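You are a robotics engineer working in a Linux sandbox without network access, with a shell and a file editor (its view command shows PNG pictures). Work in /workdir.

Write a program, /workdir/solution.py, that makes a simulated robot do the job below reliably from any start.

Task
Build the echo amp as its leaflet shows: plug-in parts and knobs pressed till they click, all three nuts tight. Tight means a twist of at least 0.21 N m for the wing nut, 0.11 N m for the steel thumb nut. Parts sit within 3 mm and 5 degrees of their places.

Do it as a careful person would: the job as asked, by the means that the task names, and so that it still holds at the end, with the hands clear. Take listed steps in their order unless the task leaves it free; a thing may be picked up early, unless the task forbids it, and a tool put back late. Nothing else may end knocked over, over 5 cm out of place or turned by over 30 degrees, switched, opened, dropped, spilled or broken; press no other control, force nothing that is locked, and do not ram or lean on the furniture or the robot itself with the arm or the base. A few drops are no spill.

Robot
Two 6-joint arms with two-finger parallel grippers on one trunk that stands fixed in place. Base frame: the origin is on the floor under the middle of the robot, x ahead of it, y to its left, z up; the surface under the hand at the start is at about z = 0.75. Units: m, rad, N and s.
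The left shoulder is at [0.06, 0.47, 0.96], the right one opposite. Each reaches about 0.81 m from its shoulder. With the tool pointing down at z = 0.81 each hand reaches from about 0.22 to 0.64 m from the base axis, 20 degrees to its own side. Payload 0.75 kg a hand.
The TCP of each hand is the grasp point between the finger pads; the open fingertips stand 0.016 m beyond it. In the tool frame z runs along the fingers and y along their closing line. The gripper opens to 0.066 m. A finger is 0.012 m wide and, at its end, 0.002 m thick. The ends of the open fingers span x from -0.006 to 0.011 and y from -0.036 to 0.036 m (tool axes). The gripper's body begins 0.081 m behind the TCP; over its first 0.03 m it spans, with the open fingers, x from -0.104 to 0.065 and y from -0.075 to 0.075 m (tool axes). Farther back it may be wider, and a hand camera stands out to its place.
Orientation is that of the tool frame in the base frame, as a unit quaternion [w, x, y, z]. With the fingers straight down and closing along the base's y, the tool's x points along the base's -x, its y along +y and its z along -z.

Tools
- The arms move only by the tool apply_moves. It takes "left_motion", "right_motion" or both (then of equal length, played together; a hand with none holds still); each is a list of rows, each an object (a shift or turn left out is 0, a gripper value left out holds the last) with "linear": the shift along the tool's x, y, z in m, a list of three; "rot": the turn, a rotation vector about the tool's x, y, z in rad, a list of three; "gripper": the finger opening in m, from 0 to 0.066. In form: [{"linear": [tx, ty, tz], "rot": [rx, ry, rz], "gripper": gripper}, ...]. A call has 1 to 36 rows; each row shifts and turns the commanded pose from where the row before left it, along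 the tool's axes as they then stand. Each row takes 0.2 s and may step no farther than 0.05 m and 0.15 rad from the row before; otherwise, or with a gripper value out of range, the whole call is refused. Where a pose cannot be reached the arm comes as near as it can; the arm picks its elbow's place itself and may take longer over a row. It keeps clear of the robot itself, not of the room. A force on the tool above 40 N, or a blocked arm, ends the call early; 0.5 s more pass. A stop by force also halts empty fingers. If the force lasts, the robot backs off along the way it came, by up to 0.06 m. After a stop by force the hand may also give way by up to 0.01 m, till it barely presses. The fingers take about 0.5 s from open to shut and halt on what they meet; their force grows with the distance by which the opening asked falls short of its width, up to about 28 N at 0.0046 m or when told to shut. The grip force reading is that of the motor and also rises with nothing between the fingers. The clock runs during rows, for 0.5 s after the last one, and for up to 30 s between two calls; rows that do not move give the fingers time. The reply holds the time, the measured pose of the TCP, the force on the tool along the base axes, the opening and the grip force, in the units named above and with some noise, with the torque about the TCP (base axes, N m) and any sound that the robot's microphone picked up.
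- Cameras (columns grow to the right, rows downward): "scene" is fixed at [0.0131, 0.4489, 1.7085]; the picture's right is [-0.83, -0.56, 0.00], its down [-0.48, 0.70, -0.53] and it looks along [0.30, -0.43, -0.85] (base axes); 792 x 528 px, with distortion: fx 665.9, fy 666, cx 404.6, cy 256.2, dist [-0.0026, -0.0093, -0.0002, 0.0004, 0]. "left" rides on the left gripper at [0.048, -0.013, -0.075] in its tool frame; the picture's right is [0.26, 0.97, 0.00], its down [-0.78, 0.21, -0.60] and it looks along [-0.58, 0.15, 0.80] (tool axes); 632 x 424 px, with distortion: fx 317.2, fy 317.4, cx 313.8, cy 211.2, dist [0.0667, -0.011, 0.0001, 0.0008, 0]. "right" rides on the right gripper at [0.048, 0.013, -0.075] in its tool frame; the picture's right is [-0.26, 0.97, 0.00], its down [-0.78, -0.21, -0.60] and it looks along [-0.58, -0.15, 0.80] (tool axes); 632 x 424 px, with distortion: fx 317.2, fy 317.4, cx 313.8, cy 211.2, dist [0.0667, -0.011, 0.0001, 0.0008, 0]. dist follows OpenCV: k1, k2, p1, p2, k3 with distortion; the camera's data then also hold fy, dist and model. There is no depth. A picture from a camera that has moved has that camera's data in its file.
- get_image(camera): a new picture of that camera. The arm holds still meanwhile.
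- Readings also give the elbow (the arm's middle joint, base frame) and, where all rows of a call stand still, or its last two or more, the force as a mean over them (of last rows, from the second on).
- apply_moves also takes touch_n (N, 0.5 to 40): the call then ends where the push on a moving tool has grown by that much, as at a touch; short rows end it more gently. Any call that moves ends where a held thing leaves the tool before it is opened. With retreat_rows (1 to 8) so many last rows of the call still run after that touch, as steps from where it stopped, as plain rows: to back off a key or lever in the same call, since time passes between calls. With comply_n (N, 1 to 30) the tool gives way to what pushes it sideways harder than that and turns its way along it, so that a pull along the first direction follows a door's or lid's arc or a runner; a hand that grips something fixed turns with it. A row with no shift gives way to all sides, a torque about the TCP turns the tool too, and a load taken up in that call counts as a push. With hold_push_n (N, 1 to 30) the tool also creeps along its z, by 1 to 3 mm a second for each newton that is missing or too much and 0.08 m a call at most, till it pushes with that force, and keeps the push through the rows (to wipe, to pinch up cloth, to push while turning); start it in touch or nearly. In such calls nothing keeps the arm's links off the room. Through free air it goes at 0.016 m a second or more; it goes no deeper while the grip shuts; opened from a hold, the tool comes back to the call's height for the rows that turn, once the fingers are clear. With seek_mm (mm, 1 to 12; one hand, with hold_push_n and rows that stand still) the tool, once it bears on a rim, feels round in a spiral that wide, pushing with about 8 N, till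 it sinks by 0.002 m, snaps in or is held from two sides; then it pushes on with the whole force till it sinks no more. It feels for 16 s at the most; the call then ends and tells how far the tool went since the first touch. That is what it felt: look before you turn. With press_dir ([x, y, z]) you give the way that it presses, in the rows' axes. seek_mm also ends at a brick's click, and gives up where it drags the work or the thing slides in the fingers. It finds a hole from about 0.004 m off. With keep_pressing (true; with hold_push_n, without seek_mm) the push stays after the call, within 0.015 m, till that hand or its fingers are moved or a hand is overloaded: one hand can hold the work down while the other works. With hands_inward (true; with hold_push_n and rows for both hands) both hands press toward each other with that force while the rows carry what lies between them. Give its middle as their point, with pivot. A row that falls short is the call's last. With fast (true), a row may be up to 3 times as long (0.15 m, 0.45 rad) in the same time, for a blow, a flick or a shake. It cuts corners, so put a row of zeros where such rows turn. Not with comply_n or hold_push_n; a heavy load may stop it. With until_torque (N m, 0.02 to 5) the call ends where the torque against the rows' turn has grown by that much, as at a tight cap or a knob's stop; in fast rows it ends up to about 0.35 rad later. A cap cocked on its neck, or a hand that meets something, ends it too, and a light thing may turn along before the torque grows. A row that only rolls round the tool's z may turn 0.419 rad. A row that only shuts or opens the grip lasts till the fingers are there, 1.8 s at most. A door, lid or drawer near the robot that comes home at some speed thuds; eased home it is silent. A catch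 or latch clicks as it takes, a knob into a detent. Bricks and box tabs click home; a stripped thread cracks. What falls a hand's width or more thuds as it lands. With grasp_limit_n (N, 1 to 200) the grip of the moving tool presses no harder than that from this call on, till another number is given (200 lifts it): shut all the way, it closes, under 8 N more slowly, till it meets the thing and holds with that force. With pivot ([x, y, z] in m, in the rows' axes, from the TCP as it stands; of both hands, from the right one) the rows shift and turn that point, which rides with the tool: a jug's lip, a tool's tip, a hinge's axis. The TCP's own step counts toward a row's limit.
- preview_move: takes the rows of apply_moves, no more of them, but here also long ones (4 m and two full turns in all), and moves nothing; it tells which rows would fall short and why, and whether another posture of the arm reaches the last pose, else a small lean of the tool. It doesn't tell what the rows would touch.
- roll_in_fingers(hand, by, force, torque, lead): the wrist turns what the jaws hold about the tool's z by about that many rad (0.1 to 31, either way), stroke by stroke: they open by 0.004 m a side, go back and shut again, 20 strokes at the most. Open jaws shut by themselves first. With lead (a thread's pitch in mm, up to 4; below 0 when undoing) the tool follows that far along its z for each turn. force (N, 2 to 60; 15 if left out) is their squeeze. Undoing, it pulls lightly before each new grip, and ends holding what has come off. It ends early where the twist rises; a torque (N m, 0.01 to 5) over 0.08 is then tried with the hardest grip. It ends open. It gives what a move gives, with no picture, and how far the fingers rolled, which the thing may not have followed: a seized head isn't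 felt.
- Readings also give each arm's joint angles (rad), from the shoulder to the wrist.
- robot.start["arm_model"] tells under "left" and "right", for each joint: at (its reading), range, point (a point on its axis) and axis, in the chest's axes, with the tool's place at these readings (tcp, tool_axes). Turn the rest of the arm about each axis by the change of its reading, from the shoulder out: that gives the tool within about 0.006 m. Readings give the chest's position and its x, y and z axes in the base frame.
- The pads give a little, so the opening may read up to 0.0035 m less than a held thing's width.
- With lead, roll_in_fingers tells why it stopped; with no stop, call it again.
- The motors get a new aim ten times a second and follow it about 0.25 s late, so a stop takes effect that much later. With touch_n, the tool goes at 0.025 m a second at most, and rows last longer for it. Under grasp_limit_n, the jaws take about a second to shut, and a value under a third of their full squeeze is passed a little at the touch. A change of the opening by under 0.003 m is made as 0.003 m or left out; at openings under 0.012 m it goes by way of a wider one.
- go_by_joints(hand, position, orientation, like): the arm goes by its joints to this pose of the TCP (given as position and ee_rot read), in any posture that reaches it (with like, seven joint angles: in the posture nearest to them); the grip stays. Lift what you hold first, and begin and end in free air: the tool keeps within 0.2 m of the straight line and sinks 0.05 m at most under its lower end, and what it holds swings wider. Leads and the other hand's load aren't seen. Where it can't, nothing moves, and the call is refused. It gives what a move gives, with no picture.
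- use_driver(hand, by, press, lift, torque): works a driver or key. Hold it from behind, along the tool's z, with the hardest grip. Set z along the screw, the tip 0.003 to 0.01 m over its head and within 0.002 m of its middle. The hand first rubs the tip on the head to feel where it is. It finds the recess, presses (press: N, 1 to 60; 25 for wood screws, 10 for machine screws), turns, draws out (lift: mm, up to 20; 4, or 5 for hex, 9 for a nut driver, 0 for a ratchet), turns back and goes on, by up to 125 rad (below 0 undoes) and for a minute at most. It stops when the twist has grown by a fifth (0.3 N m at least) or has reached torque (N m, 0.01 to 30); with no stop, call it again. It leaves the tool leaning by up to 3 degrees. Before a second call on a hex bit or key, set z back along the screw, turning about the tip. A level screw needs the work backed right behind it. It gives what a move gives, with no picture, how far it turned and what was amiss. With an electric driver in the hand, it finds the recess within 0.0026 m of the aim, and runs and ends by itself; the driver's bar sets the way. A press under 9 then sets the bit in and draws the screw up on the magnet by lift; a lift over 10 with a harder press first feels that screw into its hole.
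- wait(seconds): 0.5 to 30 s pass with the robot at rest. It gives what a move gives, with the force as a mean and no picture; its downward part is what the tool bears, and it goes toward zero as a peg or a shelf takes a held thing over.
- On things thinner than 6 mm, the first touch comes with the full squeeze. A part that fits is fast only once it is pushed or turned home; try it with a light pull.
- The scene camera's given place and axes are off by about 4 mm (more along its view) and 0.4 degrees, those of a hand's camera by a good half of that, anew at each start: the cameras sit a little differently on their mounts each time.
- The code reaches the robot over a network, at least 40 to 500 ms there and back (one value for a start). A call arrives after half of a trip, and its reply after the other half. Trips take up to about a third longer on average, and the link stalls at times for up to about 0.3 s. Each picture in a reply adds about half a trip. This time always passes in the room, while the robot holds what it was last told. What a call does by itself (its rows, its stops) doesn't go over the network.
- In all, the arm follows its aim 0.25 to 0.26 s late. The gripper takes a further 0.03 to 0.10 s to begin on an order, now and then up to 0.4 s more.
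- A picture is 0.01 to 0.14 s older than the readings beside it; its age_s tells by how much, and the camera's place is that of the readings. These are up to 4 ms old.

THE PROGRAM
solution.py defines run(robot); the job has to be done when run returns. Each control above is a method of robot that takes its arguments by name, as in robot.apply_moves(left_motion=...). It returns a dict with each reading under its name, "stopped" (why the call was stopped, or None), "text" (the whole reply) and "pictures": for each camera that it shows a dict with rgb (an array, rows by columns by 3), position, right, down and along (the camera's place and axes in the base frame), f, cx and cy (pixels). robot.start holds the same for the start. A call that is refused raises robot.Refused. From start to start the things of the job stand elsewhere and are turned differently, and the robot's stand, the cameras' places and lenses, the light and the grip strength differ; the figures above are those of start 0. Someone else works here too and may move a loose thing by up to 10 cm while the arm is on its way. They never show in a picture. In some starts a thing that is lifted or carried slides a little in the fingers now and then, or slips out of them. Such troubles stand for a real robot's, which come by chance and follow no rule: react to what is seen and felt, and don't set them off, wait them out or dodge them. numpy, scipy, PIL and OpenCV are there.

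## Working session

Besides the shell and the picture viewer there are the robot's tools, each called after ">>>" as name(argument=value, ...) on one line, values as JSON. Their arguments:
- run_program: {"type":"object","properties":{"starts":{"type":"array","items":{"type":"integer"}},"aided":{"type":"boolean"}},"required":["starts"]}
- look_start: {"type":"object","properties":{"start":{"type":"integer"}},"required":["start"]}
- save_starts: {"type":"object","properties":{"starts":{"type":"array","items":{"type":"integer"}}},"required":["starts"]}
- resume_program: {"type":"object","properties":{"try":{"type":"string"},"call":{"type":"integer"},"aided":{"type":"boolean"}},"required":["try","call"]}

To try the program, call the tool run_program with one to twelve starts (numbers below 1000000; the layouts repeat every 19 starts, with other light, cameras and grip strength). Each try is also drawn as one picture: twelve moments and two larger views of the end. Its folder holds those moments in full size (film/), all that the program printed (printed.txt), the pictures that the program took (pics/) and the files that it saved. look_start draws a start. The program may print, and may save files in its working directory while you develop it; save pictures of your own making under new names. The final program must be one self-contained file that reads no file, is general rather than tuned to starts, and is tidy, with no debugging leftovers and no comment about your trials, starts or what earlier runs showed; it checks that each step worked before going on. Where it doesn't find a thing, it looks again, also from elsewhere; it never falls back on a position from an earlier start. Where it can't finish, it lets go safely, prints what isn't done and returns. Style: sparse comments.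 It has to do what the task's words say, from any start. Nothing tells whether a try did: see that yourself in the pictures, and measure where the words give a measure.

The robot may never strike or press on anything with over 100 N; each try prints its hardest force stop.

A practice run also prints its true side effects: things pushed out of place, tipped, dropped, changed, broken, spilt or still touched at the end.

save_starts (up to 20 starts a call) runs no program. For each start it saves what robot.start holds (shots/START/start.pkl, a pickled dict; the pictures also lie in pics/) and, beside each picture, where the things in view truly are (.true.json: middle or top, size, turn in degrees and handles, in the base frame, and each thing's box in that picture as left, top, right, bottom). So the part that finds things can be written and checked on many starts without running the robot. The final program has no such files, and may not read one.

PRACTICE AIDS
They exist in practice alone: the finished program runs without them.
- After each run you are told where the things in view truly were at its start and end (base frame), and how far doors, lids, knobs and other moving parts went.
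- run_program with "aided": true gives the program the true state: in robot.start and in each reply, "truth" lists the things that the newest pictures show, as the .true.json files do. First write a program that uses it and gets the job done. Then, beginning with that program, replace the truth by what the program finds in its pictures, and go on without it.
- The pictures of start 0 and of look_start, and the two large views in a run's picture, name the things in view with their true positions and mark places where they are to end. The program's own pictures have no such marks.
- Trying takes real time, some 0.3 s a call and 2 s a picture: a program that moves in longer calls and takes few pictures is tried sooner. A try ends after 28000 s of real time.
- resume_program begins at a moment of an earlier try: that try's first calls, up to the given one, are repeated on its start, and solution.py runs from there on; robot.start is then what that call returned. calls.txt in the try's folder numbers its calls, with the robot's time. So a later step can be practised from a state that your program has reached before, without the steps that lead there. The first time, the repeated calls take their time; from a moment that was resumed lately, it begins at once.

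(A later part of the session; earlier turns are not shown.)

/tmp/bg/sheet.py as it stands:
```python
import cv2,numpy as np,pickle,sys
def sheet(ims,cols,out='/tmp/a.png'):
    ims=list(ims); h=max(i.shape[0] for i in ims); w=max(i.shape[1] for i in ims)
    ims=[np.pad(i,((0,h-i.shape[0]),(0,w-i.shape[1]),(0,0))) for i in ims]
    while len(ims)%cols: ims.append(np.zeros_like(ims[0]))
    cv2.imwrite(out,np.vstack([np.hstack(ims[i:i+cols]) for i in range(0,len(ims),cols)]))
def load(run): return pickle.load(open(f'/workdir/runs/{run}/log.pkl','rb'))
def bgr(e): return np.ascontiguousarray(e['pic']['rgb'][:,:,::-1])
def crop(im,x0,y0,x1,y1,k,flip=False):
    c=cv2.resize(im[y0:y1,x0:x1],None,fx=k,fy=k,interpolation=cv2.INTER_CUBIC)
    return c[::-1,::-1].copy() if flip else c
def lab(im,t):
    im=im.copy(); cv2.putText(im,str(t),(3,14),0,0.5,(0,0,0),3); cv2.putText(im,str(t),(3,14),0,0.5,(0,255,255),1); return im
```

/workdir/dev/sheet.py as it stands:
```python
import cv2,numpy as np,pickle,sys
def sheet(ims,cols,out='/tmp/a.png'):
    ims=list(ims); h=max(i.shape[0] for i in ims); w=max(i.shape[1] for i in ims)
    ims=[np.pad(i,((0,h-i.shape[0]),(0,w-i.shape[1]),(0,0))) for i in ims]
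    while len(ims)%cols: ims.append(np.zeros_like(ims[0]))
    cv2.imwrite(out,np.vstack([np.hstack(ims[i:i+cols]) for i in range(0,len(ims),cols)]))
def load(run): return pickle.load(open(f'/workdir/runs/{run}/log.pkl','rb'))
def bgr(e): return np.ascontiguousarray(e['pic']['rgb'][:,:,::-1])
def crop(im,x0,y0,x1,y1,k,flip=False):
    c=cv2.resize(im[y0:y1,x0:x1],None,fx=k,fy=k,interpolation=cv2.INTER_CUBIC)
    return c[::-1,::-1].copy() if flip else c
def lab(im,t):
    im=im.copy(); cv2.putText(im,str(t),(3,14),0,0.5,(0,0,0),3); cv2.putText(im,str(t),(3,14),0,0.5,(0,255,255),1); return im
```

```bash
cd /workdir/dev; cat src/p9_bench.py
```

```text
# ---------------------------------------------------------------- handling things

# Tool poses, from a point, that show the point at a slant between the open fingers.
PEEKS = np.array([pose(R=DOWN @ about(Y, lean * DEG)) @ pose((back, 0, -height))
                  for lean in LEANS[:9] for back, height in ((55, 50), (70, 85))])


class Bench(World):
    """The arms' skills at the table."""

    def travel(self, arm, goal, opening=None):
        if not self.other(arm).parked:
            self.park(self.other(arm))
        arm.parked = False
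        self.steer(arm, goal, opening)

    def park(self, arm):
        side = np.sign(arm.shoulder[Y])
        self.steer(arm, pose((330, side * 480, 980), about(Z, -side * 0.3) @ DOWN))
        arm.parked = True

    def steer(self, arm, goal, opening=None, again=True):
        """Moves over everything to a pose. Near full stretch, friction alone may stop the arm; then it goes on once."""
        cargo = apply(arm.held.local, arm.held.shape.points) if arm.held else np.zeros((0, 3))
        path = route(self.room(), arm, goal, max(arm.gap, opening or 0), cargo)
        motions = np.diff([arm.exact_joints()] + path, axis=0)
        path = [q + arm.trail(motion) for q, motion in zip(path, motions) if np.abs(motion).max() > 0.004]
        try:
            arm.follow(path + path[-1:])
        except Overloaded:
            if not again or arm.spare_reach(arm.T) > 50:
                raise
            self.steer(arm, goal, opening, False)
        if opening is not None and abs(opening - arm.opening) > 0.5:
            arm.grip(opening)
        arm.lead = np.zeros(6)

    def settle(self, arm, goal, sideways, upward):
        for _ in range(5):
            arm.land(goal)
            miss = apply(arm.T, PINCH) - apply(goal, PINCH)
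            if norm(miss[:2]) < sideways and abs(miss[Z]) < upward:
                break

    def top_vote(self, view, thing):
        """Above 0 where the picture shows the top at the end where it is believed to be."""
        T, shape = thing.fit.T, thing.shape
        if not thing.kind.badge:
            return thing.fit.share - view.track(shape, swivelled(T, shape), SET_DOWN, self.bodies([thing])).share
        marked, plain = (view.shades(view.project(apply(T, points))[None])[0].mean(0) for points in thing.kind.badge)
        silver = shade(SILVER) - shade(shape.colour)
        return (marked - plain) @ silver / (silver @ silver) - 0.24

    def find_top(self, thing):
        """Looks at an end of a lying part to learn which end is its top."""
        tools = shifted(YAWS[:, None] @ PEEKS, thing.middle).reshape(-1, 4, 4)
        room, costs, votes = self.room([thing]), [], []
        for arm in self.arms:
            ways = (tools @ arm.camera.local)[:, :3, 3] - thing.middle
            sight = thing.middle + np.linspace(0.15, 1, 30)[:, None, None] * ways
            hidden = (sight[..., Z] < room.maps[4][room.cells(sight)]).any(0)
            costs.append(grasp_costs(self.room(), arm, raised(tools, -10), 52, 0.1) + 9 * hidden + norm(ways) / 40
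                         + 8 * (1 - np.abs(unit(ways) @ thing.T[:3, Z])))
        costs = np.array(costs)
        for _ in range(4):
            a, k = np.unravel_index(costs.argmin(), costs.shape)
            costs[a, norm(tools[:, :3, 3] - tools[k, :3, 3]) < 35] += 3
            arm = self.arms[a]
            self.travel(arm, tools[k], 66)
            if (arm.camera.place - thing.middle) @ thing.T[:3, Z] < 0:
                thing.local, votes = swivelled(thing.local, thing.shape), [-vote for vote in votes]
            view = self.view(arm)
            if not self.measure(view, arm, thing, NUDGED):
                self.lose(thing, "is not where it was")
            votes.append(self.top_vote(view, thing))
            self.note(view, arm, f"top {thing.name} {np.round(votes, 2)} {thing.fit.share:.2f}")  # DEV
            if abs(sum(votes)) > 0.12:
                break
        if sum(votes) < 0:
            thing.local = swivelled(thing.local, thing.shape)
        thing.top_known = True

    def take(self, arm, thing, grip):
        start, width = thing.middle, grip.width

        def goal():
            return thing.T @ grip.T

        def check(least):
            if not self.measure(self.view(arm), arm, thing, NUDGED, least) or norm(thing.middle - start) > 12:
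                self.lose(thing, "is not where it was")

        self.travel(arm, raised(goal(), 42), self.room([thing]).opening(goal(), grip))
        check(0.55)
        arm.land(raised(goal(), 14))
        check(0.42)
        if arm.opening < width + 11 and width < 50:
            self.settle(arm, raised(goal(), 7), 0.8, 1.5)
            arm.sink(arm.place[Z] - goal()[Z, 3])
            print("   tight", thing.name, (arm.place - goal()[:3, 3]).round(1))  # DEV
        else:
            self.settle(arm, goal(), 1.0, 0.8)
        off = twist_between(np.eye(4), inverse(arm.T) @ goal())
        arm.grip(0)
        if not max(width - 4.5 if grip.fine < MAKESHIFT else 0, 0.55 * width) < arm.gap < width + 2:
            raise Failed(f"the grip missed the {thing.name}")
        if thing.kind not in self.origins or not (thing.askew or self.on_amp(thing)):
            self.origins[thing.kind] = thing.T
        thing.reset(arm, nudged(np.eye(4), off * (1, 0, 1, 0, 1, 0)) @ inverse(grip.T), IN_HAND)
        arm.held, arm.load, arm.hold, thing.askew = thing, thing.kind.weight, grip, False

    def check_grip(self, arm, at_amp=False):
        """Measures how the held thing lies in the fingers."""
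        thing = arm.held
        seen = self.look(arm, thing, SLIPPED, at_amp)
        slid = norm(apply(thing.local @ arm.hold.T, PINCH) - PINCH)
        print("   slid", round(slid, 1), round(arm.gap, 1)) if slid > 3 else None  # DEV
        if not seen or slid > 7 or arm.gap < 0.5 * arm.hold.width:
            raise Failed(f"the {thing.name} is not in the fingers as it was")

    def let_go(self, arm, parent):
        thing, arm.held, arm.load = arm.held, None, 0.0
        thing.attach(parent)
        arm.grip(self.room([thing]).opening(arm.T, arm.hold))
        arm.rise(35)

    def set_down(self, arm, T, checked=True):
        thing = arm.held

        def goal(height):
            return raised(T @ inverse(thing.local), height)

        self.travel(arm, goal(25))
        if checked:
            self.check_grip(arm)
        arm.land(goal(4))
        arm.sink(thing.place[Z] - T[Z, 3] + (1 if arm.hold.fine < MAKESHIFT else -0.5))
        self.let_go(arm, None)
        thing.reset(None, T, SET_DOWN)
        if not self.look(arm, thing, doubt=NUDGED):
            self.lose(thing, "did not stay as it was set down")

    def refuge(self, arm):
        """Where to put down what the hand carries: a small thing on a bare spot, a large one where it came from."""
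        thing, room = arm.held, self.room()
        poses, cramped = self.spots(room, thing, thing.place)
        poses = poses[:, None] @ thing.kind.turns
        costs = grasp_costs(room, arm, poses @ inverse(thing.local), arm.hold.width, 0.3) + cramped[:, None] + tilt_of(poses)
        if thing.shape.radius > 35 or np.isinf(costs).all():
            return self.origins[thing.kind]
        return poses[np.unravel_index(costs.argmin(), costs.shape)]

    def free(self, arm):
        """Puts down what the hand carries, opens it and lifts it clear."""
        thing = arm.held
        for _ in range(2):
            with suppress(Failed):
                arm.pause()
                if arm.held and not thing.mounted and arm.gap > 1.5:
                    arm.rise(25)
                    self.set_down(arm, self.refuge(arm), checked=False)
        if arm.held and thing.mounted:
            thing.attach(None if thing is self.chassis else self.chassis)
        elif arm.held:
            self.forget(thing)
        arm.held, arm.load = None, 0.0
        with suppress(Stopped):
            arm.grip(min(arm.gap + 10, 66))
            arm.rise(45)

    def drag(self, arm, goal):
        """Pulls what the hand grips along the table till the tool is at the goal."""
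        lead = np.zeros(6)
        for _ in range(10):
            way = twist_between(arm.T, goal)
            if norm(way[:2]) < 5:
                break
            q = arm.joints(nudged(arm.T, way * min(1, 20 / norm(way[:2]))))
            arm.go(q + lead)
            lead = np.clip(lead + 0.6 * (q - arm.exact_joints()), -0.1, 0.1)
        arm.go(arm.exact_joints())

    def haul(self, chassis, goal):
        """Slides the chassis over the table."""
        costs = self.costs(self.room([chassis]), CHASSIS, [chassis.T, goal], 0.3).sum(0)[..., 0]
        a, g = np.unravel_index(costs.argmin(), costs.shape)
        if np.isinf(costs.min()):
            raise Failed("the chassis is out of reach")
        arm = self.arms[a]
        self.take(arm, chassis, CHASSIS.grips[g])
        for _ in range(8):
            chassis.loosen(NUDGED / 4 + IN_HAND / 4)
            way = twist_between(chassis.T, goal) if self.look(arm, chassis, doubt=NUDGED) else np.zeros(6)
            print("   haul", arm.name, way[:3].round(), (way[3:] / DEG).round(1), round(arm.gap, 1))  # DEV
            if norm(way[:2]) < 7:
                break
            self.drag(arm, nudged(chassis.T, way * min(1, 45 / norm(way[:2]))) @ inverse(chassis.local))
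        self.let_go(arm, None)
        chassis.reset(None, CHASSIS.resting(chassis.T), HAULED)
        if not self.look(arm, chassis, doubt=NUDGED):
            raise Failed("the chassis is not where it was left")

    def spots(self, room, thing, goal):
        """Poses in which to set a thing down, for either arm and between the two, and how cramped they are."""
        if thing.kind is HOOD and self.on_amp(thing):
            return self.origins[HOOD][None], np.zeros(1)
        grid = np.array([(x, y, TABLE_Z) for x in range(290, 640, 10) for y in range(-520, 530, 10)])
        sole, large = thing.shape.footprint(0, 10), thing.shape.radius > 50
        free = np.max([room.free_radius(grid[:, None] + apply(T, sole)).min(1) for T in YAWS[:12]], 0)
        far = np.array([norm(grid[:, :2] - arm.shoulder[:2]) for arm in self.arms])
        detour = norm(grid - thing.place) + norm(grid - goal)
        merits = [np.minimum(free, 90) - 0.5 * np.maximum(np.abs(d - 420) - 50, 0) - 0.05 * detour for d in far]
        merits += [np.minimum(free, 40) - 0.5 * np.maximum(far[k], 650) - np.maximum(far[1 - k], 560) for k in (0, 1)]
        merits += [np.minimum(free, 55) - np.maximum(far.max(0), 570)]
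        chosen, left = [], free > 12
        for merit in merits * (4 if large else 2):
            if left.any():
                chosen.append(np.where(left, merit, -np.inf).argmax())
                left &= norm(grid - grid[chosen[-1]]) > 25
        kind, tilt = thing.kind, tilt_of(thing.T)
        rests = [rest for rest in kind.rests if tilt_of(rest) < 2.5] if kind.lies or tilt > 1 else kind.rests[:1]
        poses = kind.poses(rests + [kind.flip] * int(tilt > 2.5) + kind.teeters * int(tilt > 1))
        poses = shifted(poses, grid[chosen, None]).reshape(-1, 4, 4)
        free = room.free_radius(placed(poses, sole if thing.kind is HOOD else thing.shape.points)).min(1)
        return poses[free > 10], np.maximum(50 - free[free > 10], 0) / 20

    def costs(self, room, kind, poses, lean_cost, askew=False):
        """Grasp costs by pose, arm, grip and symmetric turn of the part."""
        tools = np.reshape(poses, (-1, 1, 1, 4, 4)) @ kind.turns @ kind.tools[:, None]
        costs = [grasp_costs(room, arm, tools, kind.widths[:, None], lean_cost, askew) for arm in self.arms]
        grazes = (kind is TONE) * (kind.fines < MAKESHIFT)[:, None] * (tilt_of(np.reshape(poses, (-1, 1, 1, 1, 4, 4))) > 1)
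        return np.stack(costs, 1) + kind.fines[:, None] + 25 * grazes

    def plan(self, thing, site, without=()):
        """The arm and grip to take a thing with and where to set it down first, if any. With no site, it is put aside."""
        kind, room, toll = thing.kind, self.room([thing, *without]), REGRASP * (1 + thing.regrasps / 2)
        here = self.costs(room, kind, thing.T, 0.3, thing.askew)[0]
        here = here if np.isfinite(here).any() else self.costs(room, kind, thing.T, 0.3, True)[0]
        direct = np.full(here.shape[:2], np.inf)
        if site:
            direct = self.costs(room, kind, site.T, 1e3 if site.torque else 2.0)[0].min(-1)
            direct[:, kind.fines >= MAKESHIFT] = np.inf
        onward = direct
        if (here.min(-1) + direct).min() > toll:
            poses, cramped = self.spots(room, thing, site.T[:3, 3] if site else thing.place)
            there = self.costs(room, kind, poses, 0.3) + cramped[:, None, None, None] / 2
            detour = norm(poses[:, :3, 3] - thing.place) / 400
            for _ in range(4):
                beyond = (there.min(-1) + onward).min((1, 2)) if site else detour
                through = there + toll + beyond[:, None, None, None]
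                onward = np.minimum(direct, through.min((0, 3), initial=np.inf))
        total = here + onward[..., None]
        a, g, turn_index = np.unravel_index(total.argmin(), total.shape)
        if total.min() > 100:
            return None
        stop = None
        if direct[a, g] > onward[a, g]:
            k, other_turn = np.unravel_index(through[:, a, g].argmin(), through[:, a, g].shape)
            stop = poses[k] @ kind.turns[other_turn]
        self.total = total.min()  # DEV
        return self.arms[a], g, kind.turns[turn_index], stop

    def ease(self, thing, without=(), ghosts=()):
        """The cost of the best grip on a thing where it lies, as if other things were gone or were there."""
        room = Room(self.ground, self.bodies([thing, *without]) + list(ghosts))
        return self.costs(room, thing.kind, thing.T, 0.3, thing.askew).min()

    def clear_away(self, things, areas, waiting=()):
        """Puts things aside, off the areas that these sets of points span."""
        ground = self.ground.copy()
        for area in areas:
            Room.stamp(self.ground, area * (1, 1, 0) + (TABLE_Z + 0.5) * UP)
        try:
            for thing in things:
                self.lift(thing, None, waiting)
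        finally:
            self.ground = ground

    def make_way(self, hood, T, waiting=()):
        """Puts aside the loose things that the hood would put out of reach at T."""
        near = [thing for thing in self.loose() if thing not in (hood, *waiting) and norm(thing.place - T[:3, 3]) < 220]
        near = [thing for thing in near if self.ease(thing, [hood], [(hood.shape, T)]) > 5 and not thing.perched]
        self.clear_away([thing for thing in near if not waiting or self.plan(thing, None)],
                        [apply(T, hood.shape.footprint(30))], waiting)

    def unblock(self, thing, site, waiting):
        """Moves the loose things that keep the hand from a thing, or that lie where it has to be set down."""
        others = [other for other in self.loose() if other not in (thing, *waiting) and not other.perched]
        small = [other for other in others if other.kind is not HOOD]
        way = self.plan(thing, site, small) or self.plan(thing, site, others)
        if not way:
            return
        _, g, turned, stop = way
        hand = apply(thing.T @ turned @ thing.kind.tools[g], np.r_[BODY_POINTS, SHANK_POINTS * (1, 2, 1), SHANK_POINTS * (1, -2, 1)])
        areas = [np.r_[hand[hand[:, Z] < TABLE_Z + 100], thing.middle + 50 * YAWS[:, :3, X]]]
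        areas += [] if stop is None else [apply(stop, thing.shape.footprint(20 if thing.kind is HOOD else 40))]
        taken = np.zeros(Room.SIZE, np.float32)
        for area in areas:
            Room.stamp(taken, area)
        for other in sorted(others, key=lambda other: (other.kind is HOOD, norm(other.place - thing.place))):
            if taken[Room.cells(apply(other.T, other.shape.points))].any():
                self.clear_away([other], areas, (thing, *waiting))
                if self.plan(thing, site):
                    return

    def lift(self, thing, site, waiting=()):
        """Picks a thing up and, if it needs another grip, sets it down. Returns the arm that still holds it."""
        if not self.plan(thing, site):
            self.unblock(thing, site, waiting)
        if not thing.top_known and 1 < tilt_of(thing.T) < 2.5:
            self.find_top(thing)
        way = self.plan(thing, site)
        if way and thing.kind is HOOD and way[-1] is not None and not self.on_amp(thing):
            self.make_way(thing, way[-1], (thing, *waiting))
            way = self.plan(thing, site)
        if not way:
            raise Failed(f"no way to bring the {thing.name} to its place")
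        arm, g, turned, stop = way
        print("PLAN", thing.name, arm.name, "grip", g, thing.kind.widths[g], "tilt", round(180 - tilt_of(thing.T @ turned @ thing.kind.tools[g]) / DEG), "at", thing.place.round(), "stop", None if stop is None else (stop[:3, 3].round(), round(tilt_of(stop) / DEG)), round(self.total, 1))  # DEV
        thing.local, grip = thing.local @ turned, thing.kind.grips[g]
        if stop is None and thing.shape.radius > 50:
            self.travel(arm, raised(site.T @ grip.T, 45), 66)
            if not self.bearings(self.view(arm), arm):
                raise Failed("the amp is not where it was")
        self.take(arm, thing, grip)
        arm.rise(20)
        self.check_grip(arm)
        if stop is None:
            return arm
        self.set_down(arm, stop)
        thing.regrasps += 1
        return None

    def fetch(self, thing, site):
        """Gets the thing into a hand that can bring it to its site. Returns that arm."""
        for _ in range(7):
            hides_amp = thing.kind is HOOD and self.on_amp(thing)
            arm = self.lift(thing, None if hides_amp else site)
            if arm:
                return arm
        raise Failed(f"the {thing.name} could not be regrasped")

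    def enter(self, arm, site):
        """Lines the held part up over its site and lowers it in, feeling around if it does not go."""
        thing = arm.held
        tools = site.T @ site.kind.turns @ inverse(thing.local)
        joints, spare = joints_for(shifted(tools, -arm.shoulder))
        awkward = np.minimum(grasp_costs(self.room(), arm, tools, arm.hold.width, 1.0), 50) + np.maximum(14 - spare, 0)
        site.local = site.local @ site.kind.turns[(awkward + 0.1 * np.abs(joints[:, 5] + 1.5 * (site.torque > 0))).argmin()]

        def goal(height, side=0):
            return shifted(site.T @ inverse(thing.local), side + (site.entry + height) * UP)

        def sunk():
            return site.entry - site.miss(thing)[1]

        for height in (60 if thing.kind is HOOD else 25, 70):
            self.travel(arm, goal(height))
            self.check_grip(arm, True)
            if self.amp_seen or thing.shape.radius > 50:
                break
        else:
            raise Failed("the amp is not where it was")
        bias = np.zeros(3)
        for attempt in range(10):
            side = 0.45 * np.sqrt(max(attempt - 1, 0)) * about(Z, 2.4 * attempt)[:, X]
            for landing in range(5):
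                arm.land(goal(3, side + bias))
                if not landing:
                    self.check_grip(arm, True)
                off = apply(thing.T, site.keys) - apply(goal(3, side + bias) @ thing.local, site.keys)
                if norm(off[:, :2]).max() < site.play * (1 + landing / 5):
                    break
            if norm(off[:, :2]).max() > 4 or site.torque and tilt_of(arm.T) < np.pi - 10 * DEG:
                raise Failed(f"the {thing.name} cannot be lined up")
            before = site.miss(thing)  # DEV
            arm.sink(4.5 - sunk())
            caught = sunk() < 2.2
            for depth in (-np.inf, 0.8):
                if depth < sunk() < 2.2:
                    arm.go(arm.aim + arm.lean_on(-3 * UP, thing.place))
            if caught and sunk() > 2.2:
                arm.pause()
                if "snap" not in arm.heard:
                    self.check_grip(arm, True)
            print("   enter", attempt, landing, np.round(before, 2), np.round(site.miss(thing), 2), bias.round(1), arm.force)  # DEV
            if sunk() < 0.8:
                bias = np.clip(bias + 0.5 * (site.T[:3, 3] + side - thing.place) * (1, 1, 0), -2, 2)
            elif sunk() < 2.2 and site.clicks and attempt > 1 and thing.kind is not KNOB:
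                self.press(arm, thing.place, (7, 10, 13))
            if sunk() > 2.2 or "snap" in arm.heard:
                return
        raise Failed(f"the {thing.name} does not go in")

    def press(self, arm, point, forces):
        """Bears down harder and harder till a part is heard to click or something gives."""
        q, level = arm.aim, arm.place[Z]
        with suppress(Stopped):
            for force in forces:
                if "snap" in arm.heard or arm.place[Z] < level - 2.5:
                    break
                arm.go(q + arm.lean_on(-force * UP, point))
                print("   press", force, arm.force, round(arm.place[Z] - level, 1), arm.heard)  # DEV

    def insert(self, thing, site):
        """Brings a part to its site. A nut is left in the fingers, on the start of its thread."""
        arm = self.fetch(thing, site)
        site.arm, arm.heard, gap = arm, "", arm.gap
        self.enter(arm, site)
        if site.torque:
            arm.sink(site.miss(thing)[1] - 4)
            return site.adopt(thing, 5, THREADED)
        if "snap" not in arm.heard:
            arm.sink(site.miss(thing)[1] + 0.5)
            self.press(arm, thing.place, (7, 10, 13, 16) if site.clicks else (3,))
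        arm.relax()  # Before any picture, as a click is not heard while one is taken.
        if site.clicks and "snap" not in arm.heard:
            self.check_grip(arm, True)
            if abs(arm.gap - gap) > 1.5 or site.miss(thing)[0] > 4:
                raise Failed(f"the {thing.name} has slipped off its socket")
        if not site.clicks and site.miss(thing)[1] > 4:
            raise Failed(f"the {thing.name} does not go down to its seat")
        site.part, thing.mounted = thing, True
        print("   seat", np.round(site.miss(thing), 2))  # DEV
        site.done = site.clicks and "snap" in arm.heard
        self.chassis.loosen(JOLTED * (1 + site.miss(thing)[0] ** 2))
        self.let_go(arm, site.base)
        site.adopt(thing, 0, SEATED)
        seen = self.look(arm, thing, SLIPPED, True)
        sideways, height = site.miss(thing)
        print("   left", seen, np.round(site.miss(thing), 2))  # DEV
        site.done = "snap" in arm.heard if site.clicks else seen and sideways < 3 and height < 2

    def push_home(self, site):
        """Presses on the top of a part that stands in its socket, with the fingertips."""
        thing, kind = site.part, site.kind
        top = thing.shape.high[Z] * UP
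        lengthwise = (kind.widths == kind.widths[kind.fines == 0].max()) & (tilt_of(kind.tools) > 2)
        grips = (kind.turns[:, None] @ kind.tools[lengthwise]).reshape(-1, 4, 4)
        grips = shifted(grips, top - (grips @ (PINCH[X], 0, TIP, 1))[:, :3])
        room, tools = self.room([thing]), thing.T @ grips
        costs = np.array([grasp_costs(room, arm, tools, -3, 2.0) + 0.01 * norm((tools - arm.T)[:, :3, Y]) + arm.parked
                          for arm in self.arms])
        a, g = np.unravel_index(costs.argmin(), costs.shape)
        arm, grip = self.arms[a], grips[g]
        self.travel(arm, raised(thing.T @ grip, 25), 0 if kind.shape.high[:2].max() < 11 else 12)
        if not self.look(arm, thing, SLIPPED, True) or site.miss(thing)[0] > 4:
            site.disown()
            raise Failed(f"the {thing.name} is not in its socket")
        self.settle(arm, raised(thing.T @ grip, 4), 1.2, 2)
        arm.heard = ""
        arm.sink(4.5)
        self.press(arm, apply(thing.T, top), (10, 14, 18))
        arm.rise(30)
        site.done |= "snap" in arm.heard
        self.chassis.loosen(JOLTED)

    def nut_grip(self, site, ahead):
        """The tool's pose at the start of a stroke, with the nut so far ahead of the roll axis."""
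        nut, arm, winged = site.part, site.arm, site.kind is WING
        heading = joints_for(shifted(pose(nut.place, DOWN), -arm.shoulder))[0][5] + 1.45
        R = about(Z, heading + winged * wrap(yaw_of(nut.T) - heading, np.pi)) @ DOWN
        height = site.miss(nut)[1]
        return pose(nut.place + (TIP + (4.5 - height if winged else 3.8 - height / 2)) * UP - ahead * R[:, X], R)

    def screw(self, site):
        """Turns a nut home in strokes. A wing nut is tight at its torque, a round one once the fingers have slipped on it."""
        nut, arm, winged = site.part, site.arm, site.kind is WING
        opening, free, proof, rubs = 48 if winged else 34, [], 0.0, False
        if not arm.held:
            self.travel(arm, raised(self.nut_grip(site, 0), 25), opening)
            if not self.look(arm, nut, SLIPPED, True) and self.amp_seen:
                site.disown()
                self.lose(nut, "is not on its thread")
        for stroke in range(32):
            height = site.miss(nut)[1]
            near_seat = height < (2 if rubs else 1)
            if not arm.held:
                self.settle(arm, self.nut_grip(site, 2.5 if near_seat else 0.8), 1.0, 0.7)
                arm.grip(0)
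                if arm.gap < 9:
                    raise Failed(f"the grip missed the {nut.name}")
                arm.held = nut
            nut.attach(arm)
            start, roll, idle = arm.aim, arm.q[5], np.mean(free) if free else 0.1
            if winged:
                extra = arm.twist(np.pi, 0.45, idle + 1.45 * site.torque) - idle
                proof += 0.5 * (near_seat and extra[-1] >= 1.45 * site.torque)
            else:
                extra = (arm.twist(1.8, 0.3) if near_seat else arm.twist(np.pi, 0.45, idle + 1.1 * site.torque)) - idle
                proof += near_seat * max(extra.mean() - 0.02, 0) / (2.2 * site.torque)
            free += list(extra + idle) if stroke and height > 2 else []
            rubs, turned, arm.held = extra[-3:].mean() > 0.06, arm.q[5] - roll, None
            site.adopt(nut, max(height - turned / 7.3, 0), THREADED + winged * spread(0, (0, 0, 15)))
            self.chassis.loosen(4 * JOLTED)
            arm.grip(opening)
            if not stroke or height < 2:
                self.look(arm, nut, at_amp=True)
            arm.rise(8)
            arm.go(np.r_[arm.aim[:5], start[5]])
            if not self.look(arm, nut, at_amp=True) and not self.amp_seen:
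                raise Failed("the amp is not where it was")
            print("   stroke", stroke, np.round(site.miss(nut), 1), round(idle, 3), (extra * 100).round(), round(proof, 2), TRUE(self, nut))  # DEV
            if proof >= 1:
                site.done = True
                return arm.rise(30)
        raise Failed(f"the {nut.name} does not tighten")
```

```bash
cd /workdir/dev; cat src/p8_world.py; cat show.py | head -40; ls ../runs/072_start266 | head -30
```

```text
# ---------------------------------------------------------------- the table and its things

LYING = np.diag(np.r_[1, 1, 0.3, 0.6 * DEG, 0.6 * DEG, 3 * DEG] ** 2)
PROPPED = spread((1, 1, 3), (2, 2, 3))
ASKEW = spread(3, 5)
UNCALIBRATED = spread((15, 15, 12), (4, 4, 6))
ROUGH = spread((6, 6, 1.5), (0.5, 0.5, 8))
SLIPPED = spread((3, 3, 3), (5, 5, 3))
NUDGED = spread((4, 4, 0.3), (0.5, 0.5, 6))
JOLTED = spread((0.7, 0.7, 0), (0, 0, 0.25))
SHOVED = spread((4, 4, 0), (0, 0, 2))
SET_DOWN = spread((1.5, 1.5, 0.3), (0.4, 0.4, 3))
HAULED = spread((3, 3, 1), (0.1, 0.1, 2))
SEATED = spread((0.6, 0.6, 0.2), (0.25, 0.25, 1))
THREADED = spread((0.3, 0.3, 0.5), (0.3, 0.3, 1))
REGRASP = 3.0
LARGE_MARKS, SMALL_MARKS = (HOOD, MAIN, CHASSIS), (TONE, NUT, KNOB)
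IN_HAND = spread((1.5, 0.6, 1.0), (1, 2, 1.5))
FINGERS = {side: finger_shape(side, 0) for side in (-1, 1)}
FINGER_COVERS = {side: finger_shape(side, 1.0) for side in (-1, 1)}


class Thing(Frame):
    def __init__(self, kalman, kind, T, cov):
        super().__init__(kalman, None, T, cov)
        self.kind, self.shape, self.name, self.mounted = kind, kind.shape, kind.name, kind is CHASSIS
        self.top_known, self.two_way = kind.badge is None, kind.lies or tilt_of(T) > 1
        self.regrasps, self.askew, self.fit = 0, False, None

    @property
    def middle(self):
        return apply(self.T, self.shape.middle)

    @property
    def perched(self):
        return not self.parent and self.kind.perch > 2 and self.place[Z] > TABLE_Z + 2 and tilt_of(self.T) < 0.3


class Site:
    """Where a part belongs: on which other site, how high above its seat it enters, and which points must line up."""

    def __init__(self, kind, under, place, entry=0.0, keys=((0, 0, 0),), play=0.6, clicks=False, torque=0.0):
        self.kind, self.under, self.local, self.entry = kind, under, pose(place), entry
        self.keys, self.play, self.clicks, self.torque = np.array(keys, float), play, clicks, torque
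        self.part, self.arm, self.done = None, None, False

    @property
    def base(self):
        return self.under.part

    @property
    def T(self):
        return (self.base or self.under).T @ self.local

    def miss(self, thing):
        """How far the thing's key points are off sideways, and how high above the seat."""
        off = apply(inverse(self.T) @ thing.T, self.keys) - self.keys
        return norm(off[:, :2]).max(), off[:, Z].mean()

    def adopt(self, part, height, cov):
        """From now on the part rides on the amp, so high above its seat."""
        self.part, part.mounted = part, True
        part.reset(self.base, self.local @ pose((0, 0, height), about(Z, yaw_of(inverse(self.T) @ part.T))), cov)

    def disown(self):
        """Counts the part as loose again."""
        self.part.attach(None)
        self.part.mounted, self.part = False, None


def leaflet(chassis):
    """The sites in the order of the leaflet's steps."""
    def socket(kind, x, y, *_, **options):
        return Site(kind, main, (x, y, 1.6), 4.7, clicks=True, **options)

    root = Site(CHASSIS, None, (0, 0, 0))
    root.part = chassis
    tone = Site(TONE, root, (0, -46, 30), 8.5, [(-71, 6, 0), (71, 6, 0)], 0.8)
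    main = Site(MAIN, root, (34, 30, 17.1), 8.5, [(-53, -22, 0), (53, -22, 0)], 0.8)
    return [Site(RING, root, (*POST, 7), 46), Site(DISC, root, (*POST, 33), 20),
            Site(WING, root, (*POST, 41.7), 11.3, torque=0.21), tone, main,
            socket(FUSE, *SOCKETS["fuse"]), socket(RELAY, *SOCKETS["relay"]), *(socket(CAP, *at) for at in CAP_SOCKETS),
            socket(SINK, *SOCKETS["sink"], keys=[(-20, 0, 0), (20, 0, 0)]),
            socket(BLUE_MODULE, *SOCKETS["blue"]), socket(RED_MODULE, *SOCKETS["red"]),
            Site(HOOD, root, (0, 0, 7), 15.4, [(*at, 0) for at in STUDS], 0.9),
            *(Site(NUT, root, (*at, 61), 11, torque=0.11) for at in STUDS),
            *(Site(KNOB, tone, (x, 0, 33), 11, clicks=True) for x, _ in SHAFTS)]


class World:
    """The table with its things, as far as the cameras have shown them."""

    def __init__(self, robot):
        self.robot, self.kalman, self.things = robot, Filter(), []
        self.arms = [Arm(robot, self.kalman, name) for name in HANDS]
        self.ground, self.searched = np.full(Room.SIZE, TABLE_Z, np.float32), PLAN[..., X] < 660
        self.sites, self.origins, self.lost, self.counts, self.in_vain, self.amp_seen = [], {}, {}, 0, 0, False

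    @property
    def chassis(self):
        return self.things[0]

    def other(self, arm):
        return self.arms[arm is self.arms[0]]

    def add(self, kind, T, cov):
        self.things.append(Thing(self.kalman, kind, T, cov))
        return self.things[-1]

    def forget(self, thing):
        """Strikes a loose thing off, so that it is looked for anew."""
        self.things.remove(thing)
        self.lost[thing.kind] = thing.place

    def lose(self, thing, how):
        if not thing.mounted:
            self.forget(thing)
        raise Failed(f"the {thing.name} {how}")

    def all_of(self, kind):
        return [thing for thing in self.things if thing.kind is kind]

    def loose(self):
        return [thing for thing in self.things if not thing.mounted and not thing.parent]

    def on_amp(self, thing):
        points = apply(inverse(self.chassis.T) @ thing.T, thing.shape.points)
        return (np.abs(points[:, :2]) < CHASSIS.shape.high[:2] - 5).all(1).any()

    def bodies(self, without=()):
        return [(thing.shape, thing.T) for thing in self.things if thing not in without]

    def room(self, without=()):
        return Room(self.ground, [(t.shape, t.T) for t in self.things if t not in without and t.parent not in self.arms])

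    def view(self, arm, picture=None):
        picture = picture or arm.picture()
        tool = inverse(arm.camera.local)
        own = [(FINGER_COVERS[side], tool @ pose((0, side * arm.gap / 2, 0))) for side in (-1, 1)]
        return View(picture, arm.camera.T, own, arm.gain)

    def fit(self, view, H, shape, T, others, doubt=0):
        cov = self.kalman.doubt(H) + doubt
        J = view.jacobian(apply(T, shape.middle)[None], T[:3, 3])[0]
        reach = min(3 * np.sqrt(np.linalg.eigvalsh(J @ cov @ J.T).max()), 45)
        return view.track(shape, T, cov, others, reach if reach > 4 else 0)

    def accept(self, view, arm, H, T, fit, floor):
        soften = np.linalg.inv(np.eye(6) + fit.info @ floor)
        self.kalman.update(H, soften @ fit.info, soften @ (fit.info @ twist_between(T, fit.T) + fit.pull))
        view.camera = arm.camera.T

    def measure(self, view, arm, thing, doubt=None, least=0.55):
        """Fits a known thing to the picture and, if it matches, learns from that. With doubt, it may have shifted."""
        if not view.shows(thing.middle, thing.shape.radius):
            return False
        T, others = thing.T, [(t.shape, t.T) for t in self.things if t is not thing]
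        if thing.kind in (BLUE_MODULE, RED_MODULE) and thing.perched:
            others.append((RACK, T))
        H = thing.against(arm.camera)
        mover = self.chassis if doubt is SHOVED else thing
        fit = self.fit(view, H, thing.shape, T, others)
        if doubt is not None and fit.share < 0.9:
            A = lever(mover.place, thing.place)
            fits = [self.fit(view, H, thing.shape, T, others, A @ doubt @ A.T)]
            fits += [view.track(thing.shape, T, self.kalman.doubt(H) + doubt, others, start=raised(T, -sag))
                     for sag in (0, 4, 8, 12) if thing is arm.held]
            unsure = 85 if thing.kind is WING else 28 * (thing is arm.held and arm.hold.fine >= MAKESHIFT)
            fits += [view.track(thing.shape, swivelled(T, thing.shape, turn * DEG), self.kalman.doubt(H) + doubt, others)
                     for turn in range(-84, 85, 14) if 0 < abs(turn) <= unsure]
            wider = max(fits, key=lambda fit: fit.share * min(fit.count, 30))
            if wider.share > max(fit.share + 0.08, 0.55) and wider.count > 60 * (doubt is SHOVED):
                fit = wider
        thing.fit = fit
        if fit.share < (0.4 if thing is arm.held else least) or fit.count < 15:
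            return False
        step = twist_between(T, fit.T)
        surprise = (step @ fit.info @ step - 2 * np.trace(fit.info @ self.kalman.doubt(H))) / fit.count - 0.7
        if doubt is not None and surprise > 0:
            mover.loosen(doubt * min(surprise / 25, 1))
        size, ray = thing.shape.radius, thing.middle - view.camera[:3, 3]
        floor = spread(0.12, 0.15 / size / DEG)
        floor[:3, :3] += np.outer(ray, ray) * ((0.5 if thing is arm.held else 0.2) / size) ** 2
        self.accept(view, arm, H, T, fit, floor)
        return True

    def measure_fingers(self, arm, picture=None):
        view = self.view(arm, picture)
        view.own = []
        for side in (-1, 1):
            T = arm.T @ pose((0, side * arm.gap / 2, 0))
            H = arm.against(arm.camera, T[:3, 3])
            fit = self.fit(view, H, FINGERS[side], T, [])
            if fit.share > 0.6:
                self.accept(view, arm, H, T, fit, spread(0.3, 0.3))

    def bearings(self, view, arm, but=None):
        """Measures parts of the amp, which may have slid as a whole. Tells whether one was seen."""
        seen = False
        for kind in LARGE_MARKS + SMALL_MARKS:
            for mark in self.all_of(kind):
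                if mark.mounted and mark is not but:
                    seen |= self.measure(view, arm, mark, SHOVED if kind in LARGE_MARKS and not seen else None)
        return seen

    def look(self, arm, thing, doubt=None, at_amp=False):
        """Measures a thing in a new picture, and the amp too if asked. Tells whether the thing was seen."""
        view = self.view(arm)
        self.amp_seen = at_amp and self.bearings(view, arm, thing)
        return self.measure(view, arm, thing, doubt)

    def recall(self, shot):
        """The view of an earlier picture, from where its camera is now believed to have been."""
        arm, reply, picture = shot
        arm.take_in(reply)
        arm.moved_to(camera_pose(picture) @ inverse(arm.mount))
        return self.view(arm, picture)

    def scans(self, shots, without=()):
        return [Scan(self.recall(shot), self.bodies(without)) for shot in shots]

    def sightings(self, shots):
        """Guesses at the chassis in single pictures of an arm whose errors are still unknown, the best first."""
        found = []
        for shot in shots:
            scan = Scan(self.recall(shot), [])
            found += [(merit, T, shot) for merit, T in find([scan], CHASSIS, CHASSIS.usual, PLAN[..., X] < 640, 2, UNCALIBRATED)[:1]]
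            if found and found[-1][0] > 1.25:
                break
        return sorted((guess for guess in found if guess[0] > 0.75), key=lambda guess: -guess[0])

    def anchor(self, shots):
        """Finds the chassis, and by it the arms' largest errors."""
        found = [self.sightings([shot for shot in shots if shot[0] is arm]) for arm in self.arms]
        pairs = [(a, b) for a, b in itertools.product(*found) if norm(twist_between(a[1], b[1]) * (1, 1, 1, 0, 0, 250)) < 120]
        if not pairs:
            raise Failed("the chassis is not in sight")
        pair = max(pairs, key=lambda pair: pair[0][0] + pair[1][0])
        chassis = self.add(CHASSIS, CHASSIS.resting(pair[0][1]), spread((60, 60, 1), (0.1, 0.1, 20)))
        for _, T, shot in pair:
            view, arm = self.recall(shot), shot[0]
            H = chassis.against(arm.camera)
            fit = view.track(chassis.shape, chassis.T, self.kalman.doubt(H), start=T)
            self.accept(view, arm, H, chassis.T, fit, spread(1, 0.5))
        self.study(shots, chassis)

    def study(self, shots, thing):
        """Measures a thing in all these pictures, the surest ones first."""
        for least in (0.8, 0.7, 0.55):
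            shots = [shot for shot in shots if not self.measure(self.recall(shot), shot[0], thing, least=least)]

    def candidates(self, shots, scans, kind):
        """Guesses at things of a kind, as merit, pose and doubt. Near where one was lost, it may have fallen anyhow."""
        cov, tips = (PROPPED if kind is TONE else LYING) + ROUGH, kind in self.lost and kind.shape.radius > 25
        count = KIT[kind] - len(self.all_of(kind))
        found, guesses = find(scans, kind, kind.usual, self.searched, count + 2, cov), []
        if kind in self.lost:
            near, loose = norm(PLAN - self.lost[kind][:2]) < 160 + 80 * self.in_vain, self.loose()
            over_amp = [Scan(self.recall(shot), [(t.shape, t.T) for t in loose], self.bodies(loose)) for shot in shots]
            for rest in kind.rests:
                found += find(scans, kind, kind.poses([rest]), near & self.searched, count + 1, cov)
                if tips:
                    guesses += [(merit - 0.08, T, ASKEW) for merit, T in find_askew(over_amp, kind, rest, near, ASKEW)]
        for merit, T in found:
            rest = kind.resting(T)
            tipped = tips and norm(apply(T - rest, kind.shape.points)).max() > 6
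            guesses.append((merit, T, ASKEW) if tipped else (merit, rest, cov - ROUGH * (0, 0, 1, 1, 1, 0)))
        return guesses

    def discover(self, shots, scans, kind, guesses):
        """Adds the missing things of a kind, from the guesses that are good enough."""
        count, grey = KIT[kind] - len(self.all_of(kind)), np.ptp(kind.shape.colour[:3]) < 20
        least = np.clip(1.07 - 0.07 * self.in_vain, 0.8, 1.0 if grey else 0.85)
        print("|" + kind.name[:4], end="")  # DEV
        for merit, T, cov in sorted(guesses, key=first, reverse=True):
            middle = apply(T, kind.shape.middle)
            if all(norm(middle - thing.middle) > 12 for thing in self.things):  # DEV
                print(f" {merit:.2f}" + "a" * (cov is ASKEW) + "*" * int(count and merit > least), end="")  # DEV
            if count and merit > least and all(norm(middle - thing.middle) > 12 for thing in self.things):
                count -= 1
                thing = self.add(kind, T, cov)
                thing.askew = cov is ASKEW
                self.study([shots[k] for k in best_scans(self.scans(shots, self.things) if thing.askew else scans, kind.shape, T, 3)]
                           if kind.shape.radius < 50 else shots, thing)
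                for scan in scans:
                    scan.leave_out([(thing.shape, thing.T)])

    def chart(self, scans, earlier):
        """Maps what stands on the table besides the kit. Earlier tours tell about the cells that show badly now."""
        self.counts = tally(scans) + 0.3 * earlier
        heights = relief(*self.counts, self.bodies())
        self.searched = (heights >= TABLE_Z) & (heights <= TABLE_Z + CLUTTER) & (PLAN[..., X] > TABLE_EDGE - 10)
        cells = [np.clip((Room.CORNER[k] + np.arange(Room.SIZE[k]) - PLAN[0, 0, k]) / PACE + 0.5, 0, PLAN.shape[k] - 1)
                 for k in (X, Y)]
        self.ground = heights[np.ix_(*(axis.astype(int) for axis in cells))]
        for thing in self.things:
            if thing.perched:
                Room.stamp(self.ground, apply(thing.T, thing.shape.footprint(-6 if thing.kind is MAIN else 4)))

    def confirm(self, shots, scans, thing, least=0.6):
        """Tells whether the best pictures show the thing where it is believed to be."""
        seen = [self.measure(self.recall(shots[k]), shots[k][0], thing, SHOVED if thing.mounted else SET_DOWN, least)
                for k in best_scans(scans, thing.shape, thing.T, 4)]
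        print("   unconfirmed", thing.name, seen) if 2 * sum(seen) < len(seen) else None  # DEV
        return 2 * sum(seen) >= len(seen)

    def track_down(self, shots, scans, mark):
        """Finds the amp again by one of its parts, after it has been shoved."""
        chassis, before = self.chassis, self.chassis.T
        for _, T in find(scans, mark.kind, mark.kind.usual, norm(PLAN - mark.middle[:2]) < 200, 3, PROPPED + ROUGH):
            T = T if T[:3, X] @ before[:3, X] > 0 else swivelled(T, mark.shape)
            chassis.reset(None, CHASSIS.resting(T @ inverse(mark.T) @ chassis.T), HAULED)
            self.study(shots, mark)
            if self.confirm(shots, scans, mark):
                return
        chassis.reset(None, before, HAULED)

    def review(self, shots):
        """Makes sure of the amp, and forgets the loose things that are no longer where they were."""
        for shot in shots:
            self.bearings(self.recall(shot), shot[0])
        loose, scans = self.loose(), self.scans(shots, self.things)
        mark = next(mark for kind in LARGE_MARKS for mark in self.all_of(kind) if mark.mounted)
        if not self.confirm(shots, scans, mark):
            if len(loose) == len(self.things) - 1:
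                return self.things.clear()
            self.track_down(shots, scans, mark)
        scans = self.scans(shots, loose)
        for thing in loose:
            if not self.confirm(shots, scans, thing):
                self.forget(thing)

    def search_sites(self, shots):
        """Looks whether lost parts stand at the sites that they were brought to."""
        for site in self.sites:
            if site.arm and not site.part and site.kind in self.missing():
                thing = self.add(site.kind, raised(site.T, 3 * (site.torque > 0)), spread((1, 1, 3), (1, 1, 10)))
                if self.confirm(shots, self.scans(shots, self.things), thing, 0.7) and site.miss(thing)[0] < 3:
                    site.adopt(thing, site.miss(thing)[1], SEATED)
                    site.done = not (site.clicks or site.torque) and site.miss(thing)[1] < 2
                else:
                    self.things.remove(thing)

    def search_decks(self, shots):
        """Looks for small parts that have fallen onto the amp."""
        for deck in [thing for thing in self.things if thing.mounted and thing.kind in LARGE_MARKS]:
            lost = [kind for kind in self.missing() if kind in self.lost and kind.shape.radius < 30]
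            scans = [DeckScan(self.recall(shot), self.bodies(), deck) for shot in shots if lost]
            for kind in lost:
                found = [find(scans, kind, raised(kind.poses([rest]), scans[0].level), True, 2, LYING + ROUGH)
                         for rest in kind.rests]
                guesses = [(merit + 0.2, scans[0].resting(kind, T), LYING) for merit, T in sum(found, [])]
                self.discover(shots, scans, kind, guesses)

    def take_stock(self, shots):
        """Finds the kit in the pictures of a tour, the large parts first, as they teach the arms' errors."""
        for arm in self.arms:
            arm.gain = usual_gain(np.vstack([self.recall(shot).table_colours() for shot in shots if shot[0] is arm]))
        if self.things:
            self.review(shots)
        if not self.things:
            self.anchor(shots)
            self.counts = 0
        for kind in self.missing():
            if kind.shape.radius > 50:
                scans = self.scans(shots)
                self.discover(shots, scans, kind, self.candidates(shots, scans, kind))
        scans, earlier = self.scans(shots), self.counts
        self.chart(scans, earlier)
        for _ in range(2):
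            for kind in self.missing():
                self.discover(shots, scans, kind, self.candidates(shots, scans, kind))
            self.chart(scans, earlier)
        self.search_sites(shots)
        self.search_decks(shots)
        self.in_vain = self.in_vain + 1 if self.missing() else 0

    def missing(self):
        return [kind for kind, count in KIT.items() if len(self.all_of(kind)) < count]


import sys;sys.path.insert(0,'/workdir/dev')
from devkit import *
from sheet import sheet,lab
def run_dir(n): return sorted(glob.glob(f'/workdir/runs/{int(n):03d}_*'))[0] if str(n).isdigit() else glob.glob(f'/workdir/runs/{n}*')[0]
def load_view(run,i):
    e=pickle.load(open(f'{run_dir(run)}/views/{i:03d}.pkl','rb'))
    tool=inverse(e['camera'])@e['tool']
    v=View(e['pic'],e['camera'],[(FINGER_COVERS[s],tool@pose((0,s*e['gap']/2,0))) for s in(-1,1)],np.ones(3,"f"))
    return e,v
def overlay(e,v,k=1.,box=None,dots=True):
    im=cv2.resize(np.clip(v.rgb*v.gain,0,255).astype(np.uint8)[:,:,::-1],None,fx=k,fy=k,interpolation=cv2.INTER_CUBIC).copy()
    bodies=[(KINDS[n].shape,T) for n,T,_ in e['things']]
    if dots:
        for i,(s,T) in enumerate(bodies):
            if not v.shows(apply(T,s.middle),s.radius): continue
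            l,t,sure=v.edges(s,T,bodies[:i]+bodies[i+1:],3000)
            if len(l):
                for p in v.project(apply(T,l)): cv2.circle(im,tuple(((p+.5)*k-.5).round().astype(int)),1 if k>2.9 else 0,(255,0,255),-1)
        for s in(-1,1):
            for p in v.project(apply(e['tool']@pose((0,s*e['gap']/2,0)),FINGERS[s].edges[:,:3])): cv2.circle(im,tuple(((p+.5)*k-.5).round().astype(int)),0,(255,255,0),-1)
    if box is not None: im=im[int(box[1]*k):int(box[3]*k),int(box[0]*k):int(box[2]*k)]
    return im[::-1,::-1].copy()
if __name__=='__main__':
    a=sys.argv[1:];run=a[0];mode=a[1];ids=[int(x) for x in a[2:]]
    k,box,cols={'f':(.78,None,3),'F':(1.18,None,2),'c':(2,(190,30,440,250),3),'C':(3,(190,30,440,250),2),'s':(1.5,(190,30,440,250),4)}[mode[0]]
    sheet([lab(overlay(*load_view(run,i),k,box,'n' not in mode),i) for i in ids],cols)
calls.txt
film
film.png
joints.log
log.txt
pics
printed.txt
res.txt
solution.py
views
```

```bash
cd /workdir/dev; python3 show.py 072_start266 s 4 5 10 11 12 13 22 23 24 25 35 36
```

```text
(no output)
```

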